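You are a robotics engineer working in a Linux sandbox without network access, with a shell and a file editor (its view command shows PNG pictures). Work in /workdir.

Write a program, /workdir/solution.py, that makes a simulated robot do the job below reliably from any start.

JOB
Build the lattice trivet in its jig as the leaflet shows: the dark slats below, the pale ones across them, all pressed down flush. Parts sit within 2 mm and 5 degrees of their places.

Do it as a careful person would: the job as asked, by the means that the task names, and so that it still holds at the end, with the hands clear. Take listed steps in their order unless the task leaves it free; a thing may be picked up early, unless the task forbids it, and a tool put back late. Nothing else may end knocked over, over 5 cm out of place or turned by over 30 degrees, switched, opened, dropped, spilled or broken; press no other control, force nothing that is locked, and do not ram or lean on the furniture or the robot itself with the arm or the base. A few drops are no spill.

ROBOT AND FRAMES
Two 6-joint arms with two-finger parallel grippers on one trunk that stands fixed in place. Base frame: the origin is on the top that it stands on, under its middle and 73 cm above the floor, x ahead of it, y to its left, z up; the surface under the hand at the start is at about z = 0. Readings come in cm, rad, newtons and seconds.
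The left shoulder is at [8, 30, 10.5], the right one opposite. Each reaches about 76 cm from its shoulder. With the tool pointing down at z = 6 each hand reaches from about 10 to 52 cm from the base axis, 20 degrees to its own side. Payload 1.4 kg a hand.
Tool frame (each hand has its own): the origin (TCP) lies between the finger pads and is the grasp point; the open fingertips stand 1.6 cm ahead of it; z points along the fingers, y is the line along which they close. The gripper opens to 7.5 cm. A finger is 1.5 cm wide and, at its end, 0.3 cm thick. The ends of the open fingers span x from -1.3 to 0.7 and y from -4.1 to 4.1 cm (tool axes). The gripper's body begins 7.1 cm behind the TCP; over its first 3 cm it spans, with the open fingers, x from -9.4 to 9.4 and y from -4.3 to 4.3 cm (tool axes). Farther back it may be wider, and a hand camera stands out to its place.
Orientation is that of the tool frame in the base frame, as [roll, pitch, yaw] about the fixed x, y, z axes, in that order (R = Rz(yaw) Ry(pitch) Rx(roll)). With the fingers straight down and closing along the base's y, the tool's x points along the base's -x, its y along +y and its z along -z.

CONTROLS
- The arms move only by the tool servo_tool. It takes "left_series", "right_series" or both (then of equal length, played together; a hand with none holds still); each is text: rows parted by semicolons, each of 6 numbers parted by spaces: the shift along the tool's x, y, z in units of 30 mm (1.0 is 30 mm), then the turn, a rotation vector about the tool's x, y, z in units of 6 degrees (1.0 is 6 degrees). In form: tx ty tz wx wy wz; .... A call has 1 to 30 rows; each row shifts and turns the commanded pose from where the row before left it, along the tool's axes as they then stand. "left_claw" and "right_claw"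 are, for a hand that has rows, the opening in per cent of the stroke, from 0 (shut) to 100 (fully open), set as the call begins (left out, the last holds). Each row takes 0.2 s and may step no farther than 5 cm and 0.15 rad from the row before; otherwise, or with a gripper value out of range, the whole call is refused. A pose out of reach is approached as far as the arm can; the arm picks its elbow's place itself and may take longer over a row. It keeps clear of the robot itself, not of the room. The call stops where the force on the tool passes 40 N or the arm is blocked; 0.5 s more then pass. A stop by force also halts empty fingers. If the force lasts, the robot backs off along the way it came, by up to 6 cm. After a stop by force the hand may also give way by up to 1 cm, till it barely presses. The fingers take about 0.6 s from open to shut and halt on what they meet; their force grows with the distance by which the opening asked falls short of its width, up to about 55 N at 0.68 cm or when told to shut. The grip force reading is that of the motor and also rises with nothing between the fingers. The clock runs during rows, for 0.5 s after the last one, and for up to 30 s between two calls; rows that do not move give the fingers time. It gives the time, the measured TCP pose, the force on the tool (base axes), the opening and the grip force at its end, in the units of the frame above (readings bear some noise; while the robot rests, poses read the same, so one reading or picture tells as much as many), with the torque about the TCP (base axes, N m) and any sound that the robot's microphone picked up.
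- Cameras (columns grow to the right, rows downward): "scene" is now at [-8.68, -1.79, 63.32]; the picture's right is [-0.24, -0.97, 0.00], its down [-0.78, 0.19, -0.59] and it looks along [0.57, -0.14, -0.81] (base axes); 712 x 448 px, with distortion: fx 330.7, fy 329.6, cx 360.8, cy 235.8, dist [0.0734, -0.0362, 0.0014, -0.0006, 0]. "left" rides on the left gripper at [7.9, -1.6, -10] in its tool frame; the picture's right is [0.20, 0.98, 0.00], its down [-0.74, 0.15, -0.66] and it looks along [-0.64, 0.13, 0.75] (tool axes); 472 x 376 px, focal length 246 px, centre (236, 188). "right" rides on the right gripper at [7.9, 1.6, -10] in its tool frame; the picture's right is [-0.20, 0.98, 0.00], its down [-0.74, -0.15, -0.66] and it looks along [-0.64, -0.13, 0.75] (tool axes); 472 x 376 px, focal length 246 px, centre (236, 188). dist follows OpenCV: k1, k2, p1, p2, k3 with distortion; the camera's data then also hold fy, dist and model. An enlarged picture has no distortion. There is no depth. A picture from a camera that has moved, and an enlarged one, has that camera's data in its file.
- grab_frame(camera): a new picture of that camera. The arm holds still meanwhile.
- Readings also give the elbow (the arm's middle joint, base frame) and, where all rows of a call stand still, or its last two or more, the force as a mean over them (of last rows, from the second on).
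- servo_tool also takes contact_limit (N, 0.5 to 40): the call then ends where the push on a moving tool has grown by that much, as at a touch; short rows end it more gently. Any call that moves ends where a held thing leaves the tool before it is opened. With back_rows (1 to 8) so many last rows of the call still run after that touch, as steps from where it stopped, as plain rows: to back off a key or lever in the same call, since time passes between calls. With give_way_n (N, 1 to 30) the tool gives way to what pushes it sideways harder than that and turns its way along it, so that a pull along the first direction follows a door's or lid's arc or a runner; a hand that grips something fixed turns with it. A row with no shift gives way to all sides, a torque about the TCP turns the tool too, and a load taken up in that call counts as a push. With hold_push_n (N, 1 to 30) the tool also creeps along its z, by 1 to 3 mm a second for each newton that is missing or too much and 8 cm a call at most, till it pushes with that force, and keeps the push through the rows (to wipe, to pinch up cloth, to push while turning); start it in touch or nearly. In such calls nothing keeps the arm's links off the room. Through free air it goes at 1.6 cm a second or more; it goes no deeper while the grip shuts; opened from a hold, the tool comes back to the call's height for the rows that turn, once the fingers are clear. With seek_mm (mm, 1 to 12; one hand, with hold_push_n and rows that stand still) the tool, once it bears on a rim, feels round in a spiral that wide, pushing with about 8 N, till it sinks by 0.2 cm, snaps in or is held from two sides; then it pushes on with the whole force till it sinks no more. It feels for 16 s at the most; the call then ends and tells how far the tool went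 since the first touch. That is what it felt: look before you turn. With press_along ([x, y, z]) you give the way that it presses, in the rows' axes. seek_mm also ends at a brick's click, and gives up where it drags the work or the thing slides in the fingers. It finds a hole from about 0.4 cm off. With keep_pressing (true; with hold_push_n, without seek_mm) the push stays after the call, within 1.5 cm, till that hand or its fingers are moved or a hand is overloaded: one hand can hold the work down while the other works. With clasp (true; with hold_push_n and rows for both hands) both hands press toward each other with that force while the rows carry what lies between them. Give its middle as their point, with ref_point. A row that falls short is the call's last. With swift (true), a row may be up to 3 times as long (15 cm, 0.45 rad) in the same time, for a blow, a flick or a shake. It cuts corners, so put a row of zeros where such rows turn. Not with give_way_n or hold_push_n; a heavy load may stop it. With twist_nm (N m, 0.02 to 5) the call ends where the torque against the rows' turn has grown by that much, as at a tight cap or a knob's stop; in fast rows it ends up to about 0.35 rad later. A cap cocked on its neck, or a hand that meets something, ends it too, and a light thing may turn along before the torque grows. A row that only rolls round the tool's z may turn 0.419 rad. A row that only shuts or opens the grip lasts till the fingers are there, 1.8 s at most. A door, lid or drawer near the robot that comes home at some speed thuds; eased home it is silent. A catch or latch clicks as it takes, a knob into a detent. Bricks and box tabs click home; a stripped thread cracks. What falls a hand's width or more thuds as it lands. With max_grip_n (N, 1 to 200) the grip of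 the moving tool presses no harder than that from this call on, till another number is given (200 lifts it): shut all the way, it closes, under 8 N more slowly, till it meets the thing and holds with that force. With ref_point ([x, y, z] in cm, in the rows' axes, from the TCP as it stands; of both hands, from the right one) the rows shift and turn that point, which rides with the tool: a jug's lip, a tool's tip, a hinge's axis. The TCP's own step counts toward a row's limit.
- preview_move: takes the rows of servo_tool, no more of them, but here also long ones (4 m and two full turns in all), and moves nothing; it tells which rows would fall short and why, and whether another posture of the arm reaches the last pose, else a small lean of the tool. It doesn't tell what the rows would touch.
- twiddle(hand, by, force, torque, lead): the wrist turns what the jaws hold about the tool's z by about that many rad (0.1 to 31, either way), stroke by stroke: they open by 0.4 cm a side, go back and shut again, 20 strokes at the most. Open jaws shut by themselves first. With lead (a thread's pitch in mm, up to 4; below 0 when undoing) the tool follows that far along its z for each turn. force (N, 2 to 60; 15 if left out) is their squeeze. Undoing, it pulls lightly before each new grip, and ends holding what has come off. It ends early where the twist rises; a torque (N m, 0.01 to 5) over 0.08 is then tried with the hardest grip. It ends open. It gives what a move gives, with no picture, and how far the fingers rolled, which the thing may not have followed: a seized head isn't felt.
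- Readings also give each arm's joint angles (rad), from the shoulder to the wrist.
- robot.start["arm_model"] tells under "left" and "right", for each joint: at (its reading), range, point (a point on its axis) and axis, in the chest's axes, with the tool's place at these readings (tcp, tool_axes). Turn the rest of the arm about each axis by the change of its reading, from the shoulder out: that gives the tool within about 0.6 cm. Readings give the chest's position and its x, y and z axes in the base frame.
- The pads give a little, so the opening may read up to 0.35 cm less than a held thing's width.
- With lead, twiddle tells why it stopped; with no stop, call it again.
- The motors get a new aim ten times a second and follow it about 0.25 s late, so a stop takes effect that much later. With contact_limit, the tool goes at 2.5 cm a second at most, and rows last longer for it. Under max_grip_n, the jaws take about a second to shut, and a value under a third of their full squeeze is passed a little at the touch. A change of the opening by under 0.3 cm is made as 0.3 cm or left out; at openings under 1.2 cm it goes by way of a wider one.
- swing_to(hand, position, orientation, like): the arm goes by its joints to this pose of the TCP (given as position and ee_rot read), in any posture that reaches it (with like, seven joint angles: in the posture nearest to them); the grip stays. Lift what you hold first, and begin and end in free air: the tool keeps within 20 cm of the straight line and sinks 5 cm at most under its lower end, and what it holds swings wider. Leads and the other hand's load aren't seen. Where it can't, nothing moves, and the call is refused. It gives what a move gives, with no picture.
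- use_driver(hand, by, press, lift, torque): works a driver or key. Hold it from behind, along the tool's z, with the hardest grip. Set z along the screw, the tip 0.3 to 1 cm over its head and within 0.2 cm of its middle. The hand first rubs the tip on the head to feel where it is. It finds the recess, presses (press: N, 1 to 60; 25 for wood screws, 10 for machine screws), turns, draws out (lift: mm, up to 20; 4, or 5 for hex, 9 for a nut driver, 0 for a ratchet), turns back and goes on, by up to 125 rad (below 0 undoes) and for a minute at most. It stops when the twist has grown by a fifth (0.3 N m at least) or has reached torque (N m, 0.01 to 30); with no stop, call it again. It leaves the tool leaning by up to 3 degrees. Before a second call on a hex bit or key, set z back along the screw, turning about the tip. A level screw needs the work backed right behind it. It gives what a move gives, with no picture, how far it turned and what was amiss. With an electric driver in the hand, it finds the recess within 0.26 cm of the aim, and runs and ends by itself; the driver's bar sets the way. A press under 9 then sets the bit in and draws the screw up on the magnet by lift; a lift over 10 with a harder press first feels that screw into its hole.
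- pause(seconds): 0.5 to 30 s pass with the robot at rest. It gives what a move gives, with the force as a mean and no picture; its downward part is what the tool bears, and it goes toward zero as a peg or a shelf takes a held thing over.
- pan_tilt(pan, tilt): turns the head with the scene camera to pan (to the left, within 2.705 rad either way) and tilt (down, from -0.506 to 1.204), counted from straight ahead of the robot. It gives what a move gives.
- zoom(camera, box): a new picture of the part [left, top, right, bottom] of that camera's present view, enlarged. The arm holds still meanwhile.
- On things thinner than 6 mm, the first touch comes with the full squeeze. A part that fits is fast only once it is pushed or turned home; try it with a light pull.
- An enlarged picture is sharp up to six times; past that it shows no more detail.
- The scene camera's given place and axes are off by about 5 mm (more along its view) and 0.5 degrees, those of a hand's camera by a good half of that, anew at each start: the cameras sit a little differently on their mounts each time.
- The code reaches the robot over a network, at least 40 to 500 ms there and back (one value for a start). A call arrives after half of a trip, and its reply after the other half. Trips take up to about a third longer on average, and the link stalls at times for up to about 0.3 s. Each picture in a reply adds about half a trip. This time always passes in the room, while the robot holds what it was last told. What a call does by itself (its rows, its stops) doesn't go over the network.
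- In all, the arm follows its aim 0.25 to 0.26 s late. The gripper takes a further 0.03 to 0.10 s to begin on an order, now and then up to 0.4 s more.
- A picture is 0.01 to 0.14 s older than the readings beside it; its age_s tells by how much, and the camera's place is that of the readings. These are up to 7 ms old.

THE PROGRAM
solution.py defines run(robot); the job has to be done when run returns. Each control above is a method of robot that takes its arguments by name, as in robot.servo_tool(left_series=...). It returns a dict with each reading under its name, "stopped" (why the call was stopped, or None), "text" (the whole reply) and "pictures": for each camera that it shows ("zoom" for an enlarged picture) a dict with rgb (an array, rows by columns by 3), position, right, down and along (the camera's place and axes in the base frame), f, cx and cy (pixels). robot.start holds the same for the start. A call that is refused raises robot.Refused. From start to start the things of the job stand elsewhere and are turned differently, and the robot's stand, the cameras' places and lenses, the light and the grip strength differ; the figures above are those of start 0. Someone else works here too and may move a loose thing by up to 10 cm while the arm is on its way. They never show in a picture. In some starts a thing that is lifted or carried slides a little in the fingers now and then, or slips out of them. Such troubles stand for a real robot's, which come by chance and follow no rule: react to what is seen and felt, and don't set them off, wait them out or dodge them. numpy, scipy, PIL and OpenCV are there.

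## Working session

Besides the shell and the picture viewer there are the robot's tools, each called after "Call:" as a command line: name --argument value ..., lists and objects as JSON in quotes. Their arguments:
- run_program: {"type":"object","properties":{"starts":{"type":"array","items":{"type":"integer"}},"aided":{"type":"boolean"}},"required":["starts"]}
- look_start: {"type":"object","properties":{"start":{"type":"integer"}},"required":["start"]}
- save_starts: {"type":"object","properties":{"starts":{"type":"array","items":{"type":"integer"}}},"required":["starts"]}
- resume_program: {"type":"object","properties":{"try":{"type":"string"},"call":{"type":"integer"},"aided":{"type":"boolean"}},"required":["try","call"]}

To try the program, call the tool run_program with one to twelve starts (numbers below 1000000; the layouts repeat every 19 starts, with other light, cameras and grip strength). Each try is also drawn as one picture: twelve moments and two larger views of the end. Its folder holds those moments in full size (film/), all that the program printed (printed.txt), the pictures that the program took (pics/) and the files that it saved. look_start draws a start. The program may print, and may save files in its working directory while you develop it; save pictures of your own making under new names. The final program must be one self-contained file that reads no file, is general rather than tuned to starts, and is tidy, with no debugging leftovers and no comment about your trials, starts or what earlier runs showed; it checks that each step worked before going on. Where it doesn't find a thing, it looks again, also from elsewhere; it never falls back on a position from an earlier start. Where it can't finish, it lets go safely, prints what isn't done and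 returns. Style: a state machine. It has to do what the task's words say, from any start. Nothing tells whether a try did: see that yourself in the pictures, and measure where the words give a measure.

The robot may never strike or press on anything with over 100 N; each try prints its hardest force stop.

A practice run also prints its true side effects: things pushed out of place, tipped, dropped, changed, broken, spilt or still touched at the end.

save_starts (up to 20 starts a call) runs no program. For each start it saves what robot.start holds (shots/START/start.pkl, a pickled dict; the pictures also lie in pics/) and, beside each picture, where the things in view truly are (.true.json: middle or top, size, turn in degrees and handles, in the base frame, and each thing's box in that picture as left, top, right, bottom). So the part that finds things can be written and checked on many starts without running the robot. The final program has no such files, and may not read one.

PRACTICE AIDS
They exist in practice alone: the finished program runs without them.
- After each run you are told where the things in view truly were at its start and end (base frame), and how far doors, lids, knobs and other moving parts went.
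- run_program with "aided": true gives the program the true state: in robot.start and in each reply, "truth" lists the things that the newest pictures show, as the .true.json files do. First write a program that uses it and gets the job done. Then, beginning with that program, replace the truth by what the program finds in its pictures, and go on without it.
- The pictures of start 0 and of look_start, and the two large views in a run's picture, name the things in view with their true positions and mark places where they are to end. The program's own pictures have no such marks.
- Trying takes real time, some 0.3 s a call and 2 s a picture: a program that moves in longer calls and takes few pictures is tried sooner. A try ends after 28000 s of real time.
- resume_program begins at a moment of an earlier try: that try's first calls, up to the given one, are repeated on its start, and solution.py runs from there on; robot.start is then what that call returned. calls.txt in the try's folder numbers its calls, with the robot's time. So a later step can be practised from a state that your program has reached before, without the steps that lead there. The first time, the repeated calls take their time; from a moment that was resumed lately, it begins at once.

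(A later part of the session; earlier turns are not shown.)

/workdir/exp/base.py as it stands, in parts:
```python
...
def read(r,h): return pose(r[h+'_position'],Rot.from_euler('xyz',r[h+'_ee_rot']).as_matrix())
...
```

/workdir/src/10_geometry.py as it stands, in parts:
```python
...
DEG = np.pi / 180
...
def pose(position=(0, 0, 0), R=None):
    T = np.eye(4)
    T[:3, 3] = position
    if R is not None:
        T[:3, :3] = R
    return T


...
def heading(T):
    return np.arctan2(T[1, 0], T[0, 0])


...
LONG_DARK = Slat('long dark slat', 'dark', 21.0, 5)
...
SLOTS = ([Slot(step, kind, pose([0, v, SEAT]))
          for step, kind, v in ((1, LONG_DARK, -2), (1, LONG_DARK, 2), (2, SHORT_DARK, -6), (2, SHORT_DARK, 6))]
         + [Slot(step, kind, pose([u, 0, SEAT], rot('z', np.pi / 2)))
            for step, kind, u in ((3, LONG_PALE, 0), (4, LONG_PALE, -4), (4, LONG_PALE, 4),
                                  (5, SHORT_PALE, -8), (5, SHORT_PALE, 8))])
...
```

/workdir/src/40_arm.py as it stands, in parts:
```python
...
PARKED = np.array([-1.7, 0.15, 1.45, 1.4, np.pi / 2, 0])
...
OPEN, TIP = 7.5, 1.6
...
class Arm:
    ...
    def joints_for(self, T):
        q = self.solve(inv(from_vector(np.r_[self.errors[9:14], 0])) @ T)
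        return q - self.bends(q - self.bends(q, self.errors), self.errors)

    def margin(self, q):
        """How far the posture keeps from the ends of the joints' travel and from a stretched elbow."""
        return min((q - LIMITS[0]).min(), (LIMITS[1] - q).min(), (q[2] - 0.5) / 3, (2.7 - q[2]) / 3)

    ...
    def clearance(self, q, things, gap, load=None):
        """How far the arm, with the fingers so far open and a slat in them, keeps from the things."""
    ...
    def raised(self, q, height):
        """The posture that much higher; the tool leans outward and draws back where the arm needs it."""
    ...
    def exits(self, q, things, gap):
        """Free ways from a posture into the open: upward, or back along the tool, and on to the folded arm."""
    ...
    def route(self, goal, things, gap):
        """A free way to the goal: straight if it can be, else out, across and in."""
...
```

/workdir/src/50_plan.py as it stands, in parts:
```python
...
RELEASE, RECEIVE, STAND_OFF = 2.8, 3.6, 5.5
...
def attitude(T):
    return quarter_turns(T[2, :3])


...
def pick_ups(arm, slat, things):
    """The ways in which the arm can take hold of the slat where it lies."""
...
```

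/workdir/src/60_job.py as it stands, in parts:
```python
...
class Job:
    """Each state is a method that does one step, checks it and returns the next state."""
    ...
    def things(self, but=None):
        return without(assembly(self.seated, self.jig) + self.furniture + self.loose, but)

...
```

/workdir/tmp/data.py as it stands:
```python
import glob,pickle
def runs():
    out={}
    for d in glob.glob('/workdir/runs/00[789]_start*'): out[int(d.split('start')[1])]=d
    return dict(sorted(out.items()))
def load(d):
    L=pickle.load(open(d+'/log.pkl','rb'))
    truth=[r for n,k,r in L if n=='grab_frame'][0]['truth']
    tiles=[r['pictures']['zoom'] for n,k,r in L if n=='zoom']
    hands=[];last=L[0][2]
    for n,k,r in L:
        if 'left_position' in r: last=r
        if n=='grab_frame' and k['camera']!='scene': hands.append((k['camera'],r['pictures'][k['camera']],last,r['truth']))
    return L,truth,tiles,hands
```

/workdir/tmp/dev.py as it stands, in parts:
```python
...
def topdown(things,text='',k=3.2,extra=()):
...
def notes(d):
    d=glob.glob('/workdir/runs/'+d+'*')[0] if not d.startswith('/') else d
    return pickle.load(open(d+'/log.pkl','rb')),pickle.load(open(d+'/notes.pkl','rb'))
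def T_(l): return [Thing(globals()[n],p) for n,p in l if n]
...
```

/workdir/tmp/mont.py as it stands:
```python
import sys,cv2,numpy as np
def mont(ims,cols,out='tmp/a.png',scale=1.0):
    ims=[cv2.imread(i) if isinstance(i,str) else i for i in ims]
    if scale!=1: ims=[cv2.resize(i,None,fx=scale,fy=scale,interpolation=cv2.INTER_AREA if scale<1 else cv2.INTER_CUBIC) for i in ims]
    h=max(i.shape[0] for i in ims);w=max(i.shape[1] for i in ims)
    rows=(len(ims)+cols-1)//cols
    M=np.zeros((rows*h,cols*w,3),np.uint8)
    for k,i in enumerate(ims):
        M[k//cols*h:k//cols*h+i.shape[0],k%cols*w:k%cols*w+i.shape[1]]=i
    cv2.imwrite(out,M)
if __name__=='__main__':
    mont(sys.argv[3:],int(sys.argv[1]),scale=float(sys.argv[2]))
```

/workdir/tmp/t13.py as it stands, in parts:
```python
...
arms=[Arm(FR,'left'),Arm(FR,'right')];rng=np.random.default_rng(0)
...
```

```bash
cd /workdir && ls runs | tail -8 && cat tmp/s.sh tmp/att.py tmp/show.py tmp/ed.py && cat tmp/dev.py
```

```text
015_start4
016_start4
017_start13
017_start4
018_start0
018_start1
018_start2
018_start9
#!/bin/bash
# s.sh run from to : compact seat log
awk -v a=${2:-0} -v b=${3:-99999} '$1>=a && $1<=b' /workdir/runs/$1/debug.txt | grep -E "${4:-ERR|settled|plunged|pressed|verify |plan |TROUBLE|REPLY}" | grep -v "> " | sed -E 's/ lead \[[^]]*\]//; s/ +/ /g; s/\[ /[/g' | cut -c1-150
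import sys,re,glob,numpy as np
np.set_printoptions(precision=2,suppress=True,linewidth=200)
def vec(s): return np.array([float(x) for x in re.search(r'\[([^\]]*)\]',s).group(1).split()])
for d in sum((sorted(glob.glob('/workdir/runs/'+a+'*')) for a in sys.argv[1:]),[]):
    print(d.split('/')[-1]);line='';pl=None;wait=False
    for l in open(d+'/debug.txt'):
        w=l.split()
        if len(w)<2: continue
        if w[1]=='plan':
            if line: print(line)
            z=vec(l[l.index(']',l.index('grip'))+1:]);g=vec(l[l.index('grip'):])
            line='%4s %s %s %s a%s g%+.1f z(%+.2f)'%(w[0],w[2][0],w[3][0],w[4][0],w[7],g[0],z[0])
        elif w[1]=='plunged': pl=vec(l);wait=True
        elif w[1]=='ERR' and wait:
            e=vec(l);wait=False
            line+=' |%+.2f %+.2f>%+.2f %+.2f z%.2f'%(pl[0],pl[[1,4]].mean(),e[0],e[[1,4]].mean(),e[[2,5]].mean())
        elif w[1]=='verify':
            try: e=vec(l);line+=' V%s %s %+.2f z%.2f,%.2f'%(w[2],w[4],e[0],e[2],e[5])
            except Exception: line+=' V?'
        elif w[1]=='TROUBLE': line+=' T:'+' '.join(w[2:])[-45:]
        elif w[1]=='>' and w[2] in('hand_over','lay_down','drag','search'): line+=' '+w[2]
    print(line)
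exec(open('/workdir/tmp/dev.py').read())
# show.py run cols scale n[:tagprefix] ...
L,NN=notes(sys.argv[1]);ims=[]
for a in sys.argv[4:]:
    n,_,tag=a.partition(':')
    N=[N for N in NN if N['n']==int(n) and N['tag'].startswith(tag.rstrip('!'))][-1]
    v=view_of(L,N);im=draw(v,[] if tag.endswith('!') else T_(N['things']),float(sys.argv[3]))
    cv2.putText(im,'%d %s'%(N['n'],N['tag']),(5,20),0,.7,(0,255,255),2);ims.append(im)
mont(ims,int(sys.argv[2]))
def sub(f,old,new):
    s=open(f).read(); assert s.count(old)==1,(f,old,s.count(old)); open(f,'w').write(s.replace(old,new))
def between(f,a,b,new):
    s=open(f).read(); i=s.index(a); j=s.index(b,i) if b else len(s); open(f,'w').write(s[:i]+new+s[j:])
G,V,S,A,P,J=['/workdir/src/%s.py'%n for n in ('10_geometry','20_vision','30_survey','40_arm','50_plan','60_job')]
import glob,sys,pickle,time
sys.path.insert(0,'/workdir/tmp')
for _f in sorted(glob.glob('/workdir/src/[0-8]*.py')): exec(compile(open(_f).read(),_f,'exec'))
from mont import mont
import data
np.set_printoptions(precision=2,suppress=True,linewidth=200)
KIND={'long walnut slat':LONG_DARK,'short walnut slat':SHORT_DARK,'long maple slat':LONG_PALE,'short maple slat':SHORT_PALE}
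def draw(view,things,scale=2,im=None,occl=True):
    if im is None: im=cv2.resize(np.clip(view.rgb,0,255).astype(np.uint8)[...,::-1],None,fx=scale,fy=scale,interpolation=cv2.INTER_CUBIC)
    for t in things:
        l=view.outline(t.shape,t.pose,[o for o in things if o is not t] if occl else [])
        for p,c in zip(l.pixels,l.cues):
            col=(0,255,0) if c[1] else (255,0,0) if c[0] else (0,255,255) if c[2] else (255,0,255)
            cv2.circle(im,tuple(np.round(((p+.5)*scale-.5)*16).astype(int)),14,col,-1,cv2.LINE_AA,4)
    return im
def vd(A,B):
    d=to_vector(inv(A)@B); d[3:]/=DEG; return d
def world(l):
    W=pickle.load(open('/workdir/tmp/worlds.pkl','rb'))
    T=[Thing(globals()[n],p) for n,p in W[l][0]]
    return T[0].pose,[t for t in T if not isinstance(t.shape,Slat)],[t for t in T if isinstance(t.shape,Slat)]
def topdown(things,text='',k=3.2,extra=()):
    im=np.full((int(66*k),int(130*k),3),225,np.uint8)
    P=lambda X:np.c_[(68-X[:,1])*k,(64-X[:,0])*k]
    for t in FIXTURES+list(things):
        for b in t.shape.boxes:
            c=apply(t.pose,np.array(list(itertools.product(*b.T))))
            col={'robot':(90,90,90),'jig':(90,190,220),'board':(190,160,130),'leaflet':(255,255,255),'dark':(20,40,100),'pale':(0,150,0)}.get(t.shape.look,(0,0,0))
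            if isinstance(t.shape,Slat) and attitude(t.pose): col=(0,0,255) if attitude(t.pose)%2 else (255,0,255)
            cv2.fillConvexPoly(im,cv2.convexHull((P(c)*16).astype(np.int32)),col,cv2.LINE_AA,4)
    for X,col in extra:
        for p in P(X): cv2.circle(im,tuple(int(a) for a in p),1,col,-1)
    cv2.putText(im,text,(4,16),0,.55,(0,0,0),2);cv2.rectangle(im,(0,0),im.shape[1::-1],(0,0,0),1)
    return im
def notes(d):
    d=glob.glob('/workdir/runs/'+d+'*')[0] if not d.startswith('/') else d
    return pickle.load(open(d+'/log.pkl','rb')),pickle.load(open(d+'/notes.pkl','rb'))
def T_(l): return [Thing(globals()[n],p) for n,p in l if n]
def view_of(L,N):
    n=N['n'];name,k,r=L[n]
    if name=='zoom':
        tiles=[]
        while L[n][0]=='zoom': tiles.insert(0,L[n][2]['pictures']['zoom']);n-=1
        v=stitch(tiles,N['camera']) if len(tiles)>1 or True else View(tiles[0],N['camera'])
    else:
        while L[n][0]!='grab_frame': n-=1
        v=View(L[n][2]['pictures'][L[n][1]['camera']],N['camera'])
    if v.hidden.size<=len(N['hidden'])*8<v.hidden.size+8: v.hidden=np.unpackbits(N['hidden'])[:v.hidden.size].reshape(v.hidden.shape)
    return v
def scatter(x,y,c=None,title='',w=300,h=260):
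    im=np.full((h,w,3),255,np.uint8);x=np.array(x);y=np.array(y)
    sx=max(abs(x).max(),1e-6)*1.05;sy=max(abs(y).max(),1e-6)*1.05
    cv2.line(im,(w//2,0),(w//2,h),(200,200,200));cv2.line(im,(0,h//2),(w,h//2),(200,200,200))
    for i,(a,b) in enumerate(zip(x,y)): cv2.circle(im,(int(w/2*(1+a/sx)),int(h/2*(1-b/sy))),2,(200,0,0) if c is None or c[i]>0 else (0,0,200),-1)
    cv2.putText(im,'%s x%.2f y%.2f'%(title,sx,sy),(3,14),0,.42,(0,0,0),1);cv2.rectangle(im,(0,0),(w,h),(0,0,0));return im
```

```bash
cd /workdir && python tmp/att.py 018; ls runs/018_start0 runs/018_start0/film
```

```text
018_start0
  36 l l d a0 g+6.5 z(-0.29) T:the jig is not where it was |+0.04 -0.09>-0.30 +0.07 z0.17 V1 0.62 -0.00 z0.01,-0.13
  83 l l d a0 g+2.5 z(-0.17) T:e long dark slat is not seen in the left hand T:e long dark slat is not seen in the left hand T:e long dark slat is not seen in the left hand T:e long dark slat is not seen in the left hand T:e long dark slat is not seen in the left hand T:e long dark slat is not seen in the left hand
018_start1
  34 l l d a0 g-2.5 z(+0.05) |+0.17 +0.14>+0.23 +0.10 z0.62 |+0.00 -0.07>-0.04 -0.03 z0.12 V1 0.65 +0.01 z0.03,-0.14
  75 r l d a1 g-9.1 z(-0.17) T:no free way for the right arm
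  86 r l d a1 g-9.1 z(-0.17) T:no free way for the right arm
  95 l l d a1 g-9.9 z(-0.21) hand_over |+0.06 -0.01>+0.22 -0.01 z0.00 V0 0.62 -0.00 z0.03,0.02
 134 l s d a0 g+2.5 z(-0.05) |-0.12 -0.06>-0.05 +0.06 z0.05 V3 0.58 +0.00 z0.00,-0.15
 159 l s d a0 g+2.5 z(-0.05) |-0.03 -0.02>-0.11 -0.01 z-0.07 V2 0.64 +0.01 z-0.03,-0.12
 192 r l p a0 g+4.5 z(-0.05) |+0.06 -0.01>+0.12 +0.06 z0.08 V4 0.79 +0.01 z-0.04,-0.01
 217 r l p a0 g+4.5 z(-0.05) |+0.06 +0.05>+0.11 +0.05 z0.04 V5 0.78 +0.00 z-0.02,0.02
 244 r l p a0 g-4.5 z(+0.17) |+0.02 -0.07>-0.08 -0.01 z0.05 V6 0.76 +0.00 z-0.02,-0.03
 271 r s p a0 g+0.5 z(-0.17) |+0.00 +0.02>+0.14 +0.04 z0.10 V7 0.73 +0.01 z-0.04,-0.04 drag drag drag
 355 r s p a3 g+0.4 z(-0.05) hand_over T:es not see the short pale slat held out to it hand_over T:es not see the short pale slat held out to it
018_start2
  36 l l d a0 g+2.5 z(-0.05) T:e long dark slat is not seen in the left hand T:e long dark slat is not seen in the left hand T:e long dark slat is not seen in the left hand T:e long dark slat is not seen in the left hand T:e long dark slat is not seen in the left hand T:e long dark slat is not seen in the left hand T:e long dark slat is not seen in the left hand
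018_start9
  35 l l d a0 g-2.5 z(+0.05) |+0.02 -0.00>-0.07 -0.03 z0.34 |-0.02 -0.04>-0.06 -0.04 z0.33 |+0.28 -0.10>+0.26 -0.03 z0.36 |-0.16 +0.04>-0.17 -0.04 z0.13 V1 0.62 +0.01 z-0.07,-0.31
 102 l l d a0 g-2.5 z(-0.09) |+0.04 +0.07>-0.03 -0.02 z0.23 V0 0.63 +0.01 z-0.03,-0.36
 134 l s d a0 g-2.5 z(-0.09) |+0.02 +0.03>-0.01 +0.01 z0.12 V3 0.55 +0.01 z-0.03,-0.12
 158 l s d a0 g-2.5 z(+0.05) |-0.00 -0.04>+0.02 -0.01 z0.15 V2 0.63 +0.01 z-0.03,-0.20
 190 r l p a0 g+4.5 z(-0.05) |-0.00 +0.03>+0.04 +0.04 z0.08 V4 0.77 +0.01 z-0.02,-0.04
 217 r l p a0 g-4.5 z(+0.17) |-0.01 +0.00>-0.16 -0.03 z0.06 V5 0.77 +0.01 z-0.04,-0.09
 246 r l p a0 g-4.5 z(+0.17) |+0.02 -0.03>-0.07 -0.02 z-0.03 V6 0.78 +0.00 z-0.08,-0.11
 277 r s p a0 g-0.5 z(+0.17) |+0.09 +0.03>+0.10 +0.01 z1.23 |+0.24 +0.03>+0.22 +0.03 z1.24 |-0.14 -0.02>-0.08 -0.02 z0.15 V7 0.73 +0.01 z-0.03,-0.07
 356 r s p a2 g-3.2 z(-0.17) hand_over T:the short pale slat cannot be handed over lay_down
 370 r s p a2 g+0.5 z(+0.09) hand_over T:the short pale slat cannot be handed over lay_down
 383 r s p a2 g+0.7 z(+0.34) hand_over T:the short pale slat cannot be handed over lay_down
 396 r s p a2 g-3.4 z(+0.09) hand_over T:the short pale slat cannot be handed over lay_down
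 410 r s p a2 g+0.5 z(+0.09) hand_over T:the short pale slat cannot be handed over lay_down
 424 r s p a2 g+0.7 z(+0.34) hand_over T:the short pale slat cannot be handed over lay_down
 437 r s p a2 g-3.2 z(+0.21) hand_over T:the short pale slat cannot be handed over
runs/018_start0:
calls.txt
debug.txt
film
film.png
log.pkl
notes.pkl
pics
printed.txt
solution.py

runs/018_start0/film:
00_0s.png
01_32s.png
02_56s.png
03_88s.png
04_115s.png
05_149s.png
06_184s.png
07_231s.png
08_270s.png
09_309s.png
10_346s.png
11_416s.png
```

```bash
cd /workdir && tmp/s.sh 018_start0 30 140 "." | cut -c1-200; tmp/s.sh 018_start2 30 70 "." | cut -c1-200
```

```text
31 calib q 0.73 [-2.14 -2.18 1.05 1. 1.61 0.95]
34 calib q 0.73 [0. 1.58 1.17 0.09 1.25 0.19]
36 calib q 0.71 [-0.53 0.92 1.42 0.35 0.95 0.99]
36 plan left long dark slat att 0 cost 2.5 grip [6.53 -0. 1.59] [-0.29 0. -0.96] 2.7
41 lying q 0.70/144 [-0.74 -0.09 -0.06 -0.58 -1.4 -0.31]
44 lying q 0.70/114 [-0.18 -0.02 -0.1 -0.39 -0.11 0.24]
45 at grasp [-0.13 0.04 -0.02] [0.14 0.01 -0.02 -0.05 0.14 -0.02]
46 gap 1.11 held [-5.92 -0.01 3.43]
48 held q 0.50/39 [-0.26 0.06 -0.13 0.01 0.03 1.9 ]
50 held q 0.57/56 [0.33 0.01 -3.07 -0.51 -17.97 -0.13]
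50 jig q 0.19/388 [0.57 1.82 -0.1 0.18 -0.29 0.17]
50 TROUBLE the jig is not where it was
61 survey jig q 0.76 [4.21 6.22 -0.02 0.02 0.03 0.6 ]
61 inspect 0 False q 0.15 [-0. 0. -0.19 -0. 0. -0.18]
61 inspect 1 False q 0.16 [-0. -0. -0.07 -0. 0. -0.06]
61 survey 3 0 [('long dark slat', ([36.33, 26.46, 2.01]), 0), ('long pale slat', ([33.49, -23.33, 1.1 ]), 2), ('short dark slat', ([44.5 , 33.38, 2.01
64 held q 0.57/55 [-0.03 0.02 -0.02 0.04 -0. -0.26]
64 jig q 0.67/444 [-0.04 0.07 -0.14 0.71 -0.33 -0.23]
64 ERR [0.3 -0.09 4.71 0.3 0.05 4.71] F [0. 0.4 1.7]
67 held q 0.52/55 [-0.05 0.02 -0.03 0.04 0. -0.2 ]
67 jig q 0.65/422 [-0.19 -0.02 -0.16 0.83 -0.4 -0.3 ]
67 ERR [0.12 0.36 0.61 0.12 0.28 0.65] F [-2.3 1.5 -0.4]
74 settled [0.01 -0.02 0.96 0.01 -0.04 0.95]
75 plunged [0.04 -0.08 0.28 0.04 -0.1 0.22] [-0.3 -0.2 -0.3]
76 pressed [0.06 0.04 0.06 0.06 0.02 0.08] [-3.9 2.4 0.7]
77 pressed [0.24 0.01 -0.15 0.24 -0.01 -0.02] [-0.8 -1.1 8.9]
78 held q 0.44/53 [-0.28 0.01 0.04 0.05 -0.01 0.03]
78 jig q 0.63/421 [0.08 -0.08 -0.38 0.97 -0.8 -0.1 ]
78 ERR [-0.3 0.12 0.18 -0.3 0.03 0.16] F [-0.8 -1.1 8.9]
83 jig q 0.65/463 [0.08 0.1 -0.11 0.83 -0.41 -0.21]
83 verify 1 q 0.62 [-0. 0.01 0.01 -0. 0.02 -0.13]
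83 plan left long dark slat att 0 cost 1.3 grip [2.5 -0. 1.57] [-0.17 0. -0.98] 2.7
85 lying q 0.72/129 [-0.7 -0.5 -0.11 -0.51 -1.99 -0.2 ]
87 lying q 0.69/106 [-0.12 0.04 -0.05 -0.66 -0.31 0.04]
88 at grasp [0.1 0.13 0.06] [-0.09 0.15 -0.04 -0.16 0.09 -0.33]
89 gap 1.11 held [-2.11 -0.17 2.02]
91 held q 0.20/53 [-0.26 0.08 -0.07 0. 0.03 1.53]
91 TROUBLE the long dark slat is not seen in the left hand
102 survey jig q 0.77 [-0. -0.01 -0.02 0.01 0. 0.01]
102 inspect 1 True q 0.73 [-0.01 -0. -0.06 -0.01 0. -0.05]
102 inspect 0 False q 0.16 [-0.01 0. -0.19 -0.01 0. -0.18]
102 survey 3 1 [('long pale slat', ([33.49, -23.33, 1.1 ]), 2), ('short dark slat', ([38.79, 20.74, 2.01]), 0), ('short dark slat', ([44.5 , 33.37, 2.
105 held q 0.30/59 [-0.89 0.02 0.91 0.12 21.57 0.39]
105 TROUBLE the long dark slat is not seen in the left hand
116 survey jig q 0.77 [-0. -0.01 -0.02 0.01 0. 0.01]
116 inspect 1 True q 0.73 [-0.01 -0. -0.06 -0.01 0. -0.05]
116 inspect 0 False q 0.16 [-0.01 0. -0.19 -0.01 0. -0.18]
116 survey 3 1 [('long pale slat', ([33.49, -23.33, 1.1 ]), 2), ('short dark slat', ([38.79, 20.74, 2.01]), 0), ('short dark slat', ([44.5 , 33.37, 2.
119 held q 0.31/60 [-0.89 0.02 0.92 0.1 21.79 0.37]
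119 TROUBLE the long dark slat is not seen in the left hand
130 survey jig q 0.76 [0.1 -0.17 -0.04 0.03 -0.04 0.02]
130 inspect 1 True q 0.69 [-0.02 -0.03 -0.07 -0.02 0.02 -0.02]
130 inspect 0 False q 0.15 [0.01 0. -0.22 0.01 0. -0.23]
130 survey 3 1 [('short dark slat', ([38.79, 20.74, 2.01]), 0), ('short dark slat', ([44.49, 33.38, 2. ]), 0), ('long pale slat', ([33.51, -23.33, 1.1
133 held q 0.29/61 [-0.9 0.02 0.89 0.11 21.66 0.38]
133 TROUBLE the long dark slat is not seen in the left hand
32 calib q 0.74 [0.2 -0.37 0.36 -1.77 2.12 1.54]
34 calib q 0.76 [3.46 1.62 0.43 0.63 -1.01 0.62]
36 calib q 0.78 [-0.36 -0.06 2.01 -0.77 0.28 -0.67]
36 plan left long dark slat att 0 cost 1.2 grip [2.49 -0. 1.53] [-0.05 0. -1. ] 2.7
40 lying q 0.74/146 [-0.66 0.9 -0.07 -1.61 -1.14 -0.51]
43 lying q 0.70/104 [-0.26 -0.03 0.03 0.62 0.02 0.21]
45 at grasp [0.03 -0.02 -0.11] [-0.03 -0.02 0.11 -0.47 0.04 -0.13]
46 gap 1.13 held [-2.38 0.01 1.54]
48 held q 0.21/62 [-2.35 0.02 -0.2 0.05 25.71 0.27]
48 TROUBLE the long dark slat is not seen in the left hand
59 survey jig q 0.77 [1.84 2.36 -0.01 -0.01 0. 0.19]
59 inspect 0 False q 0.15 [-0. 0. -0.12 -0. 0. -0.11]
59 inspect 1 False q 0.16 [-0. -0. 0.01 -0. -0. 0.02]
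59 survey 3 0 [('long dark slat', ([40.65, 46.59, 2.01]), 0), ('short dark slat', ([39.31, 36.77, 2.01]), 0), ('long pale slat', ([40.45, -9.75, 2.01]
62 held q 0.24/63 [-2.35 0.02 -0.15 0.11 24.53 0.27]
62 TROUBLE the long dark slat is not seen in the left hand
```

```bash
cd /workdir && cat > tmp/jigtruth.py <<'E'
import sys,pickle,glob,numpy as np
for a in sys.argv[1:]:
  for d in sorted(glob.glob('/workdir/runs/'+a+'*')):
    L=pickle.load(open(d+'/log.pkl','rb'));last=None;print(d)
    for n,(name,k,r) in enumerate(L):
        for t in r.get('truth',[]) or []:
            if 'jig' in t['name']:
                v=list(t.values())[1:3]
                if v!=last: print(n,name,r.get('clock'),t['name'],v)
                last=v
E
python tmp/jigtruth.py 018
```

```text
/workdir/runs/018_start0
0 start 0.0 trivet jig [[42.2, -8.3, 2.0], [26.0, 21.0, 3.9]]
18 servo_tool 55.5 trivet jig [[36.5, -3.4, 2.0], [26.0, 21.0, 3.9]]
/workdir/runs/018_start1
0 start 0.0 trivet jig [[35.0, 2.0, 2.0], [26.0, 21.0, 3.9]]
/workdir/runs/018_start2
0 start 0.0 trivet jig [[35.5, 11.3, 2.0], [26.0, 21.0, 3.9]]
18 servo_tool 46.4 trivet jig [[32.8, 12.5, 2.0], [26.0, 21.0, 3.9]]
/workdir/runs/018_start9
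0 start 0.0 trivet jig [[34.2, 5.6, 2.0], [26.0, 21.0, 3.9]]
```

```bash
cd /workdir && tmp/s.sh 018_start0 12 36 "." | cut -c1-200; sed -n 15,22p runs/018_start0/calls.txt | cut -c1-200; tmp/s.sh 018_start1 70 135 "." | cut -c1-170;  tmp/s.sh 018_start1 290 500 "." | cut -c1-170
```

```text
13 calib q 0.69 [-0.31 0.02 0.35 1.19 0.97 -0.4 ]
15 calib q 0.68 [-0.06 0.11 -0.01 -0.18 0.08 0.37]
17 calib q 0.74 [-0.22 0.04 0.21 -0.05 -0.14 0.23]
20 calib q 0.35 [-1.94 0.39 1.07 0.25 -0.31 0.63]
22 calib q 0.41 [-1.47 -0.5 1.4 0.69 -0.49 0.19]
27 calib q 0.41 [-4.81 0.36 -0.15 -0.65 -2.2 -0.18]
29 calib q 0.69 [-3.02 -3.31 -1.45 -1.52 0.65 1.29]
31 calib q 0.73 [-2.14 -2.18 1.05 1. 1.61 0.95]
34 calib q 0.73 [0. 1.58 1.17 0.09 1.25 0.19]
36 calib q 0.71 [-0.53 0.92 1.42 0.35 0.95 0.99]
36 plan left long dark slat att 0 cost 2.5 grip [6.53 -0. 1.59] [-0.29 0. -0.96] 2.7
15 43.5 s grab_frame
16 47.9 s servo_tool
17 48.1 s grab_frame
18 55.5 s servo_tool
19 57.7 s servo_tool
20 58.0 s grab_frame
21 62.2 s servo_tool
22 62.5 s grab_frame
70 held q 0.59/56 [0. -0. -0. 0.13 -0.01 -0.04]
70 jig q 0.71/303 [-0.05 0.16 -0.13 0.16 0.17 -0.18]
70 ERR [-0.04 -0.05 0.07 -0.04 0. 0.17] F [-0.9 -0.2 8.4]
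75 jig q 0.74/376 [-0.02 0.11 -0.05 0.02 0.16 -0.22]
75 verify 1 q 0.65 [0.01 -0.02 0.03 0.01 0.02 -0.14]
75 plan right long dark slat att 1 cost 5.1 grip [-9.13 1.37 0. ] [-0.17 -0.98 -0. ] 3.0
77 TROUBLE no free way for the right arm
86 survey jig q 0.74 [-0. -0.01 -0.01 -0.01 0.01 0.02]
86 inspect 1 True q 0.72 [-0.04 -0. 0.02 -0.04 -0. -0.07]
86 inspect 0 False q 0.15 [0. 0. -0.11 0. -0. -0.1 ]
86 survey 3 1 [('long pale slat', ([38.48, -15.97, 2.01]), 0), ('short dark slat', ([30.65, 29.47, 2.01]), 0), ('short dark slat', ([26.22, 41.2 , 1.9
86 plan right long dark slat att 1 cost 5.5 grip [-9.13 1.37 0. ] [-0.17 -0.98 -0. ] 3.0
86 TROUBLE no free way for the right arm
95 survey jig q 0.74 [-0. -0.01 -0.01 -0.01 0.01 0.02]
95 inspect 1 True q 0.72 [-0.04 -0. 0.02 -0.04 -0. -0.07]
95 inspect 0 False q 0.16 [0. 0. -0.11 0. -0. -0.1 ]
95 survey 3 1 [('long pale slat', ([38.48, -15.97, 2.01]), 0), ('short dark slat', ([26.22, 41.21, 1.98]), 0), ('short dark slat', ([30.66, 29.47, 2.0
95 plan left long dark slat att 1 cost 5.4 grip [-9.89 1.38 0. ] [-0.21 -0.98 -0. ] 3.7
98 lying q 0.58/151 [-0.35 -0.13 0. 0.41 -0.27 -0.16]
100 lying q 0.58/106 [0.05 -0.01 0.01 -0.2 -0.02 0.19]
101 at grasp [-0.01 -0.06 -0.06] [-0. -0.06 0.06 -0.12 0.05 0.12]
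102 gap 2.09 held [-9.96 0.08 -0.78]
104 held q 0.64/28 [0.1 0.03 -0.01 -0.01 0.01 -0. ]
106 held q 0.72/29 [0.01 -0.01 0.01 0.02 0.11 0. ]
108 offered q 0.60/91 [-0.09 -0.02 -0.35 -0.24 0.25 0.26]
111 at take [0.05 -0.03 0.09 -0.2 0.3 0.08]
112 gap 1.12 held [5.65 0.03 -0.14]
117 held q 0.64/53 [0.01 0. 0.04 -0.03 -0.01 0.1 ]
119 held q 0.60/54 [0.01 0.01 -0.04 -0.19 0.01 -0.15]
119 jig q 0.62/262 [0.17 0.05 0.12 -0.07 -0.35 0.3 ]
119 ERR [-0.15 0.13 4.03 -0.15 -0.05 3.77] F [1.5 2.6 0.7]
121 held q 0.50/55 [0.02 0. -0.02 -0.08 0.01 0.04]
121 jig q 0.61/265 [0.14 0.09 0.12 0.03 -0.33 0.29]
121 ERR [0.06 -0.14 0.91 0.06 -0.17 0.78] F [1.3 2.9 0.3]
125 settled [0.03 0.04 0.92 0.03 -0.03 0.91]
126 plunged [0.06 0.02 -0.02 0.06 -0.04 -0.07] [0.9 2.4 0.7]
127 pressed [0.07 0.04 -0.03 0.07 -0.01 -0.16] [1.9 1.5 4.8]
128 pressed [0.05 0.08 -0.12 0.05 0.07 -0.31] [-2.5 -3.2 7.4]
129 held q 0.49/55 [0.11 0.01 0. 0.11 0. 0.1 ]
129 jig q 0.62/255 [0.07 0.18 -0.09 0.14 -0.07 0.34]
129 ERR [0.22 -0.02 0.05 0.22 -0. -0.05] F [-2.5 -3.2 7.4]
134 jig q 0.65/254 [0.21 0. 0.09 -0. -0.41 0.2 ]
134 verify 0 q 0.62 [-0. 0. 0.03 -0. -0.01 0.02]
134 plan left short dark slat att 0 cost 1.0 grip [2.49 -0. 1.53] [-0.05 0. -1. ] 2.7
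290 pressed [0.21 0.11 -0.07 0.21 0.05 0.07] [-0.1 0.4 7.1]
291 held q 0.63/33 [0.03 0. 0.01 -0.06 0.01 0.01]
291 jig q 0.63/375 [-0.15 0.16 -0.18 0.27 -0.1 0.3 ]
291 ERR [0.14 0.07 0.04 0.14 0.01 0.15] F [-0.1 0.4 7.1]
296 jig q 0.69/522 [-0.06 0.09 -0.05 0.05 -0.21 0.33]
296 verify 7 q 0.73 [0.01 0.03 -0.04 0.01 0.03 -0.04]
296 drag right [-0.15 -1.99 0. ] [0.08 -2.24 -0. ]
298 lying q 0.75/86 [0.28 0.09 0.29 0.31 -0.33 -0.22]
300 lying q 0.65/63 [0.04 -0.04 -0. 0.03 0.05 0.45]
302 pressed [0.01 0.02 0.11] [-2.1 0.7 1.6]
303 dragged [-0.26 -1.47 0.18] [-0.7 0.5 1.5]
304 dragged [-0.51 -1.86 -0.27] [0. 0. -0.1]
304 dragged [-0.51 -1.86 -0.27] [0. 0. -0.1]
315 survey jig q 0.74 [-0.05 -0.16 -0.22 -0.21 -0.17 0.07]
315 inspect 4 True q 0.85 [0. -0.01 -0.03 0. 0. -0.03]
315 inspect 5 True q 0.84 [0. 0.02 -0.01 0. -0. -0.04]
315 inspect 6 True q 0.82 [0. 0. -0.03 0. -0.01 -0.06]
315 inspect 7 True q 0.81 [0.01 0.03 -0.02 0.01 0.03 -0.02]
315 inspect 8 False q 0.08 [0. 0.01 -0.12 0. 0. -0.12]
315 survey 3 8 [('short pale slat', ([29.87, -40.73, 0.6 ]), 3)]
315 drag right [-0.15 -1.99 0. ] [0.08 -2.24 -0. ]
317 lying q 0.76/86 [0.29 0.11 0.05 0.16 -0.45 -0.33]
320 lying q 0.68/59 [0.02 -0.08 -0.04 0.09 -0.08 0.35]
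322 pressed [0.05 0.06 0.15] [-0.6 0.6 2.2]
323 dragged [-0.22 -1.37 0.14] [-1.2 2.2 4.2]
324 dragged [-0.4 -2. -0.11] [-0.8 0.7 0.5]
324 dragged [-0.4 -2. -0.11] [-0.8 0.7 0.5]
335 survey jig q 0.74 [-0.05 -0.16 -0.22 -0.21 -0.17 0.07]
335 inspect 4 True q 0.85 [0. -0.01 -0.03 0. 0. -0.03]
335 inspect 5 True q 0.84 [0. 0.02 -0.02 0. -0. -0.04]
335 inspect 6 True q 0.82 [0. 0. -0.03 0. -0.01 -0.06]
335 inspect 7 True q 0.81 [0.01 0.03 -0.02 0.01 0.03 -0.02]
335 inspect 8 False q 0.07 [-0. 0.01 -0.08 -0. 0. -0.08]
335 survey 3 8 [('short pale slat', ([29.83, -41.01, 0.6 ]), 3)]
335 drag right [-0.14 -2. 0. ] [0.08 -2.24 -0. ]
337 lying q 0.77/86 [0.3 0.08 0.03 0.13 -0.36 -0.57]
340 lying q 0.69/61 [0.01 -0.04 -0.02 0.1 0.05 0.29]
342 pressed [0.02 0.01 0.1 ] [-0.9 0.1 2.4]
343 dragged [-0.21 -1.34 0.12] [-1.3 1.4 2.4]
344 dragged [-0.38 -2.1 -0.27] [-0.9 1.4 0.2]
344 dragged [-0.38 -2.1 -0.27] [-0.9 1.4 0.2]
355 survey jig q 0.74 [-0.05 -0.16 -0.22 -0.21 -0.17 0.07]
355 inspect 4 True q 0.85 [0. -0.01 -0.02 0. 0. -0.03]
355 inspect 5 True q 0.84 [0. 0.02 -0.02 0. -0. -0.03]
355 inspect 6 True q 0.82 [0. 0. -0.04 0. -0.01 -0.06]
355 inspect 7 True q 0.81 [0.01 0.04 -0.02 0.01 0.03 -0.03]
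355 inspect 8 False q 0.05 [0. 0. -0.05 0. 0. -0.05]
355 survey 3 8 [('short pale slat', ([29.77, -41.39, 0.6 ]), 3)]
355 plan right short pale slat att 3 cost 2.5 grip [0.39 -1.33 -0. ] [-0.05 1. 0. ] 3.0
357 lying q 0.74/86 [0.3 0.07 0.05 0.08 -0.45 -0.41]
359 lying q 0.70/86 [-0.01 0.04 -0.05 -0.01 -0.04 -0.12]
360 at grasp [0.14 -0.05 0.05] [-0.15 -0.04 -0.04 0.09 -0.59 -0.12]
361 gap 2.1 held [-0.16 0.04 1.39]
363 held q 0.64/50 [-0.05 -0.01 -0.03 0.04 0.18 0.03]
366 held q 0.42/51 [0.08 -0.03 0.03 0. -0.07 -0. ]
369 offered q 0.23/55 [0.15 0.95 0.32 -0.02 0. -0.08]
369 TROUBLE the left hand does not see the short pale slat held out to it
384 survey jig q 0.74 [-0.05 -0.16 -0.23 -0.22 -0.17 0.07]
384 inspect 4 True q 0.85 [0. -0.01 -0.02 0. -0. -0.03]
384 inspect 5 True q 0.84 [0. 0.02 -0.02 0. -0. -0.04]
384 inspect 6 True q 0.82 [0. 0. -0.03 0. -0.01 -0.06]
384 inspect 7 True q 0.81 [0.01 0.03 -0.02 0.01 0.03 -0.02]
384 inspect 8 False q 0.06 [0. 0. -0.07 0. 0. -0.06]
384 survey 3 8 []
388 held q 0.61/33 [0.01 -0.01 -0. 0.01 -0.1 -0.01]
390 offered q 0.00/0 False
390 TROUBLE the left hand does not see the short pale slat held out to it
394 lay at [15. -9. 0.6] -140.0
397 held q 0.59/52 [-0.07 -0. -0. 0.03 0.25 0.04]
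```

```bash
cd /workdir && python tmp/show.py 018_start1 3 1.3 298:lying 300:lying 366:held 369:offered 388:held 390:offered
```

```text
(no output)
```

View /workdir/tmp/a.png

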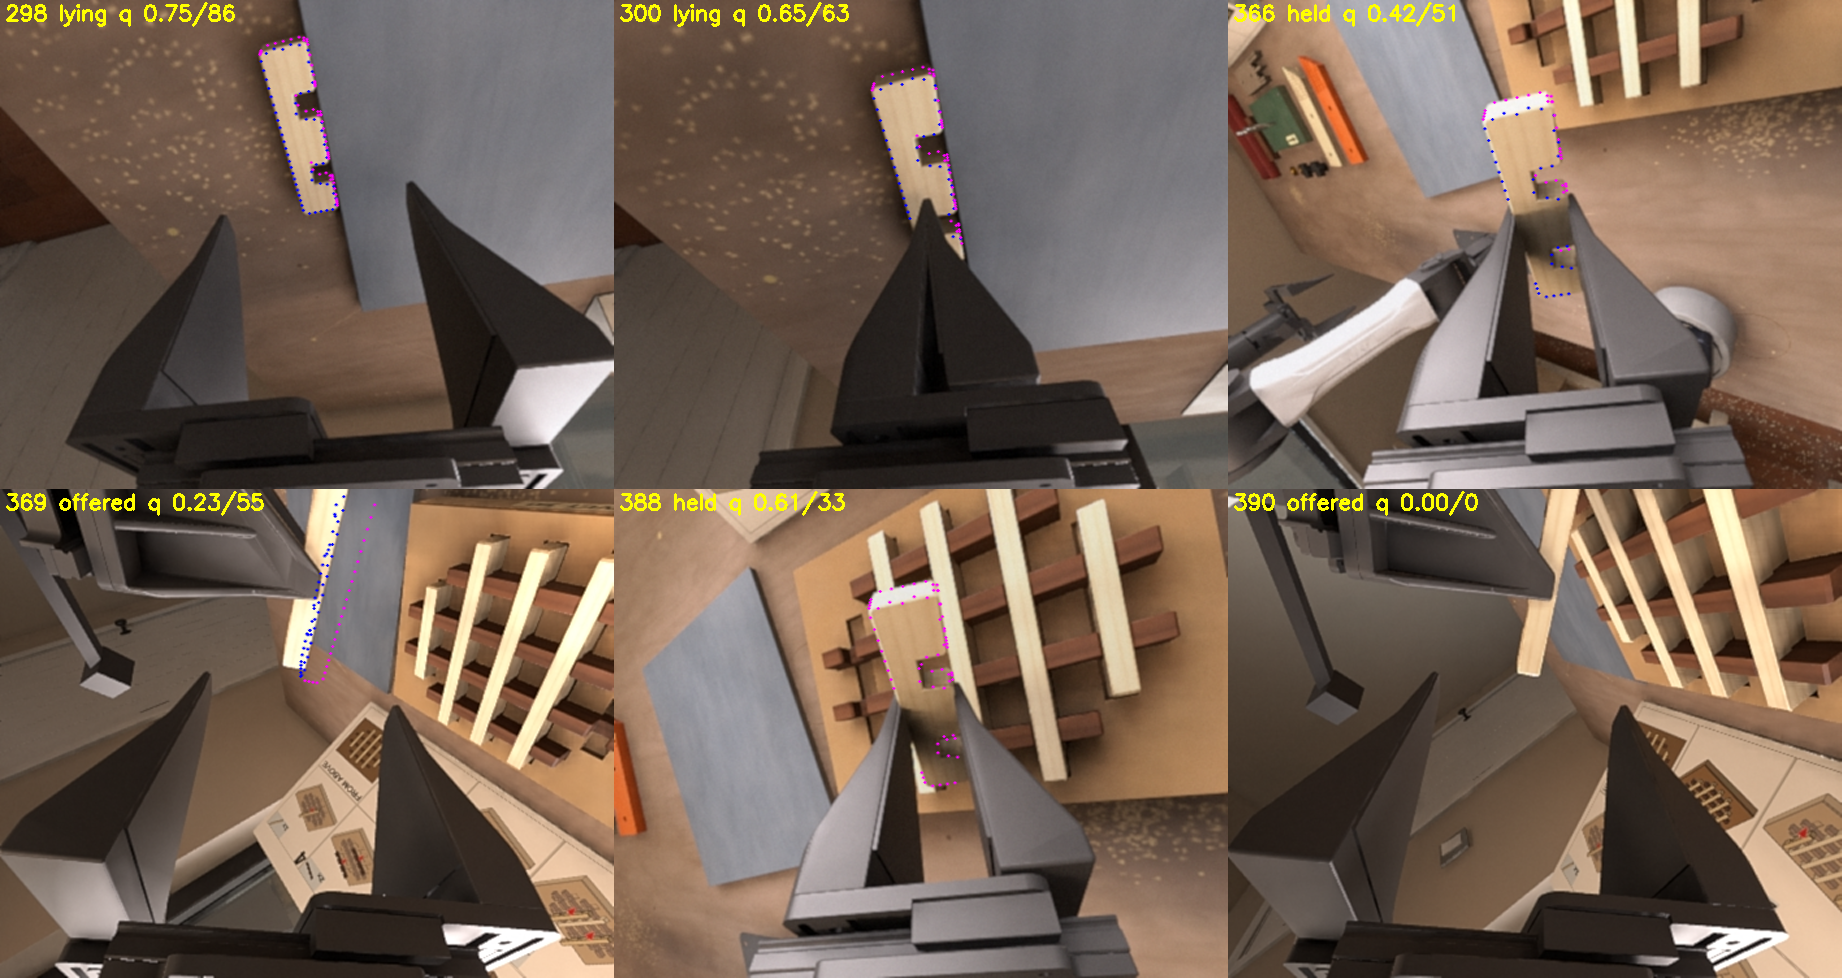

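```bash
cd /workdir && cat tmp/t13.py; cat > tmp/off.py <<'E'
exec(open('/workdir/tmp/dev.py').read())
def dbg(*a,**k): pass
class FakeRobot:
    class Refused(Exception): pass
    def __init__(s,start): s.start=start
def job_at(run,n):
    L,NN=notes(run);N=[N for N in NN if N['n']<=n][-1]
    j=Job(FakeRobot(L[0][2]));j.jig=N['jig'];j.seated=[SLOTS[i] for i in N['seated']];j.loose=T_(N['loose']);j.furniture=T_(N['furniture']);j.surveyed=True
    for a in j.arms: a.aim=a.joints=PARKED.copy()
    return j,L,NN
E
cat > tmp/t21.py <<'E'
exec(open('/workdir/tmp/off.py').read())
j,L,NN=job_at('018_start1',86)
slat=[s for s in j.loose if s.shape is LONG_DARK][0];print(slat.pose[:3,3],heading(slat.pose)/DEG,attitude(slat.pose))
arm=j.arms[1]
for p in list(pick_ups(arm,slat,j.things(slat))):
    q=arm.joints_for(slat.pose@p.grip);g=arm.raised(q,STAND_OFF)
    try: r=len(arm.route(g,j.things(),OPEN))
    except Trouble as e: r=None
    print('%.1f'%p.cost,p.grip[:3,3],q,g,'%.3f'%arm.margin(g),arm.clearance(g,j.things(),OPEN),r,[len(w) for w in arm.exits(g,j.things(),OPEN)])
cv2.imwrite('/workdir/tmp/a.png',topdown(j.things(),k=6))
E
python tmp/t21.py | head -30
```

```text
exec(open('/workdir/tmp/dev.py').read())
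class FR: start=pickle.load(open('/workdir/shots/0/start.pkl','rb'))
arms=[Arm(FR,'left'),Arm(FR,'right')];rng=np.random.default_rng(0)
for l in [int(a) for a in sys.argv[1:]] or range(19):
    J,F,S=world(l);F=F[1:];seated=[];out=[];t00=time.time()
    while len(seated)<9:
        t0=time.time()
        op=[s for s in SLOTS if s not in seated];slots=[s for s in op if s.step==op[0].step];kind=slots[0].kind
        base=assembly(seated,J)+F
        C=[s for s in S if s.shape is kind]
        picks=[p for a in arms for s in C for p in pick_ups(a,s,base+without(S,s))]
        P=cheapest([p for p in picks if attitude(p.slat.pose)==0],lambda p:best_seat(p.arm,p.grip,slots,J,base)[0])
        if P:
            c,slot,place=best_seat(P.arm,P.grip,slots,J,base);out.append('%s%.0f/%.0f°'%(P.arm.name[0],c+P.cost,np.arccos(-P.grip[2,2])/DEG));seated.append(slot);S=without(S,P.slat);continue
        if not picks:
            D=next(filter(None,(plan_drag(arms,s,base+without(S,s)) for s in C)),None)
            out.append('DRAG %s %.1fs'%(D and D.shift,time.time()-t0))
            if not D: break
            S=without(S,D.slat)+[Thing(kind,pose(D.shift)@D.slat.pose)];continue
        P=min(picks,key=lambda p:p.cost);a=P.arm;S=without(S,P.slat);a.load=Thing(kind,inv(P.grip));b=without(arms,a)[0]
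        SG={x:seating_grips(x,slots,J,base) for x in arms}
        if a.quarter:
            Hn=plan_handover(a,a.load,b,SG[b] or grips(kind,0,(1.2,)),base+S,rng)
            out.append('HAND q%d %s c%.1f %s %.1fs'%(a.quarter,a.name[0],P.cost,Hn and (Hn.place[:3,3],(Hn.place@P.grip)[:3,2],(Hn.place@Hn.grip)[:3,2],P.grip[0,3].round(1),Hn.grip[0,3].round(1)),time.time()-t0))
            if not Hn: break
            a.load=None;a,b=b,a;a.load=Thing(kind,inv(Hn.grip))
            c,slot,place=best_seat(a,Hn.grip,slots,J,base)
            if c<np.inf: out.append('%s%.0f'%(a.name[0],c));seated.append(slot);a.load=None;continue
        t0=time.time()
        T=plan_lay(a,base+S,[(c,x,g) for x in arms for c,g in SG[x][:12]]);a.load=None
        out.append('LAY %s %s %.1fs'%(a.name[0],None if T is None else (T[:3,3],round(heading(T)/DEG)),time.time()-t0))
        if T is None or len(out)>20: break
        S=S+[Thing(kind,T)]
    print(l,len(seated),' | '.join(out).replace('array','').replace('np.float64',''),'%.0fs'%(time.time()-t00),flush=True)
[26.28 16.73  0.6 ] 1.087884026608098 1
5.1 [-9.13  1.37  0.  ] [ 1.36  0.9   0.93  1.35  1.4  -1.8 ] [ 1.36  0.84  0.82  1.47  1.4  -1.8 ] 0.067 -1.0970624780312548 None [1, 3, 4, 6, 8, 12, 2, 12]
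5.5 [-9.16  1.57  0.  ] [ 1.37  0.89  0.93  1.36  1.4  -1.8 ] [ 1.37  0.84  0.81  1.48  1.4  -1.8 ] 0.058 -1.0962814284587061 None [1, 3, 4, 6, 8, 12, 22]
6.1 [-9.96  1.33  0.  ] [1.28 0.94 0.87 1.32 1.62 1.26] [1.28 0.88 0.75 1.44 1.62 1.26] 0.084 0.5757681236435985 43 [1, 3, 4, 6, 8, 12, 2]
6.0 [-10.02   1.37   0.  ] [1.32 0.89 0.95 1.26 1.74 1.3 ] [1.32 0.87 0.76 1.44 1.74 1.3 ] 0.086 0.40560940988883587 41 [1, 3, 4, 6, 8, 12, 2]
6.5 [-9.89  1.53  0.  ] [1.28 0.94 0.86 1.33 1.62 1.26] [1.28 0.89 0.73 1.45 1.62 1.26] 0.078 0.5743493622203459 43 [1, 3, 4, 6, 8, 12, 2]
6.4 [-9.99  1.57  0.  ] [1.32 0.89 0.94 1.27 1.74 1.3 ] [1.32 0.88 0.74 1.45 1.74 1.3 ] 0.081 0.4048667163506572 41 [1, 3, 4, 6, 8, 12, 2]
```

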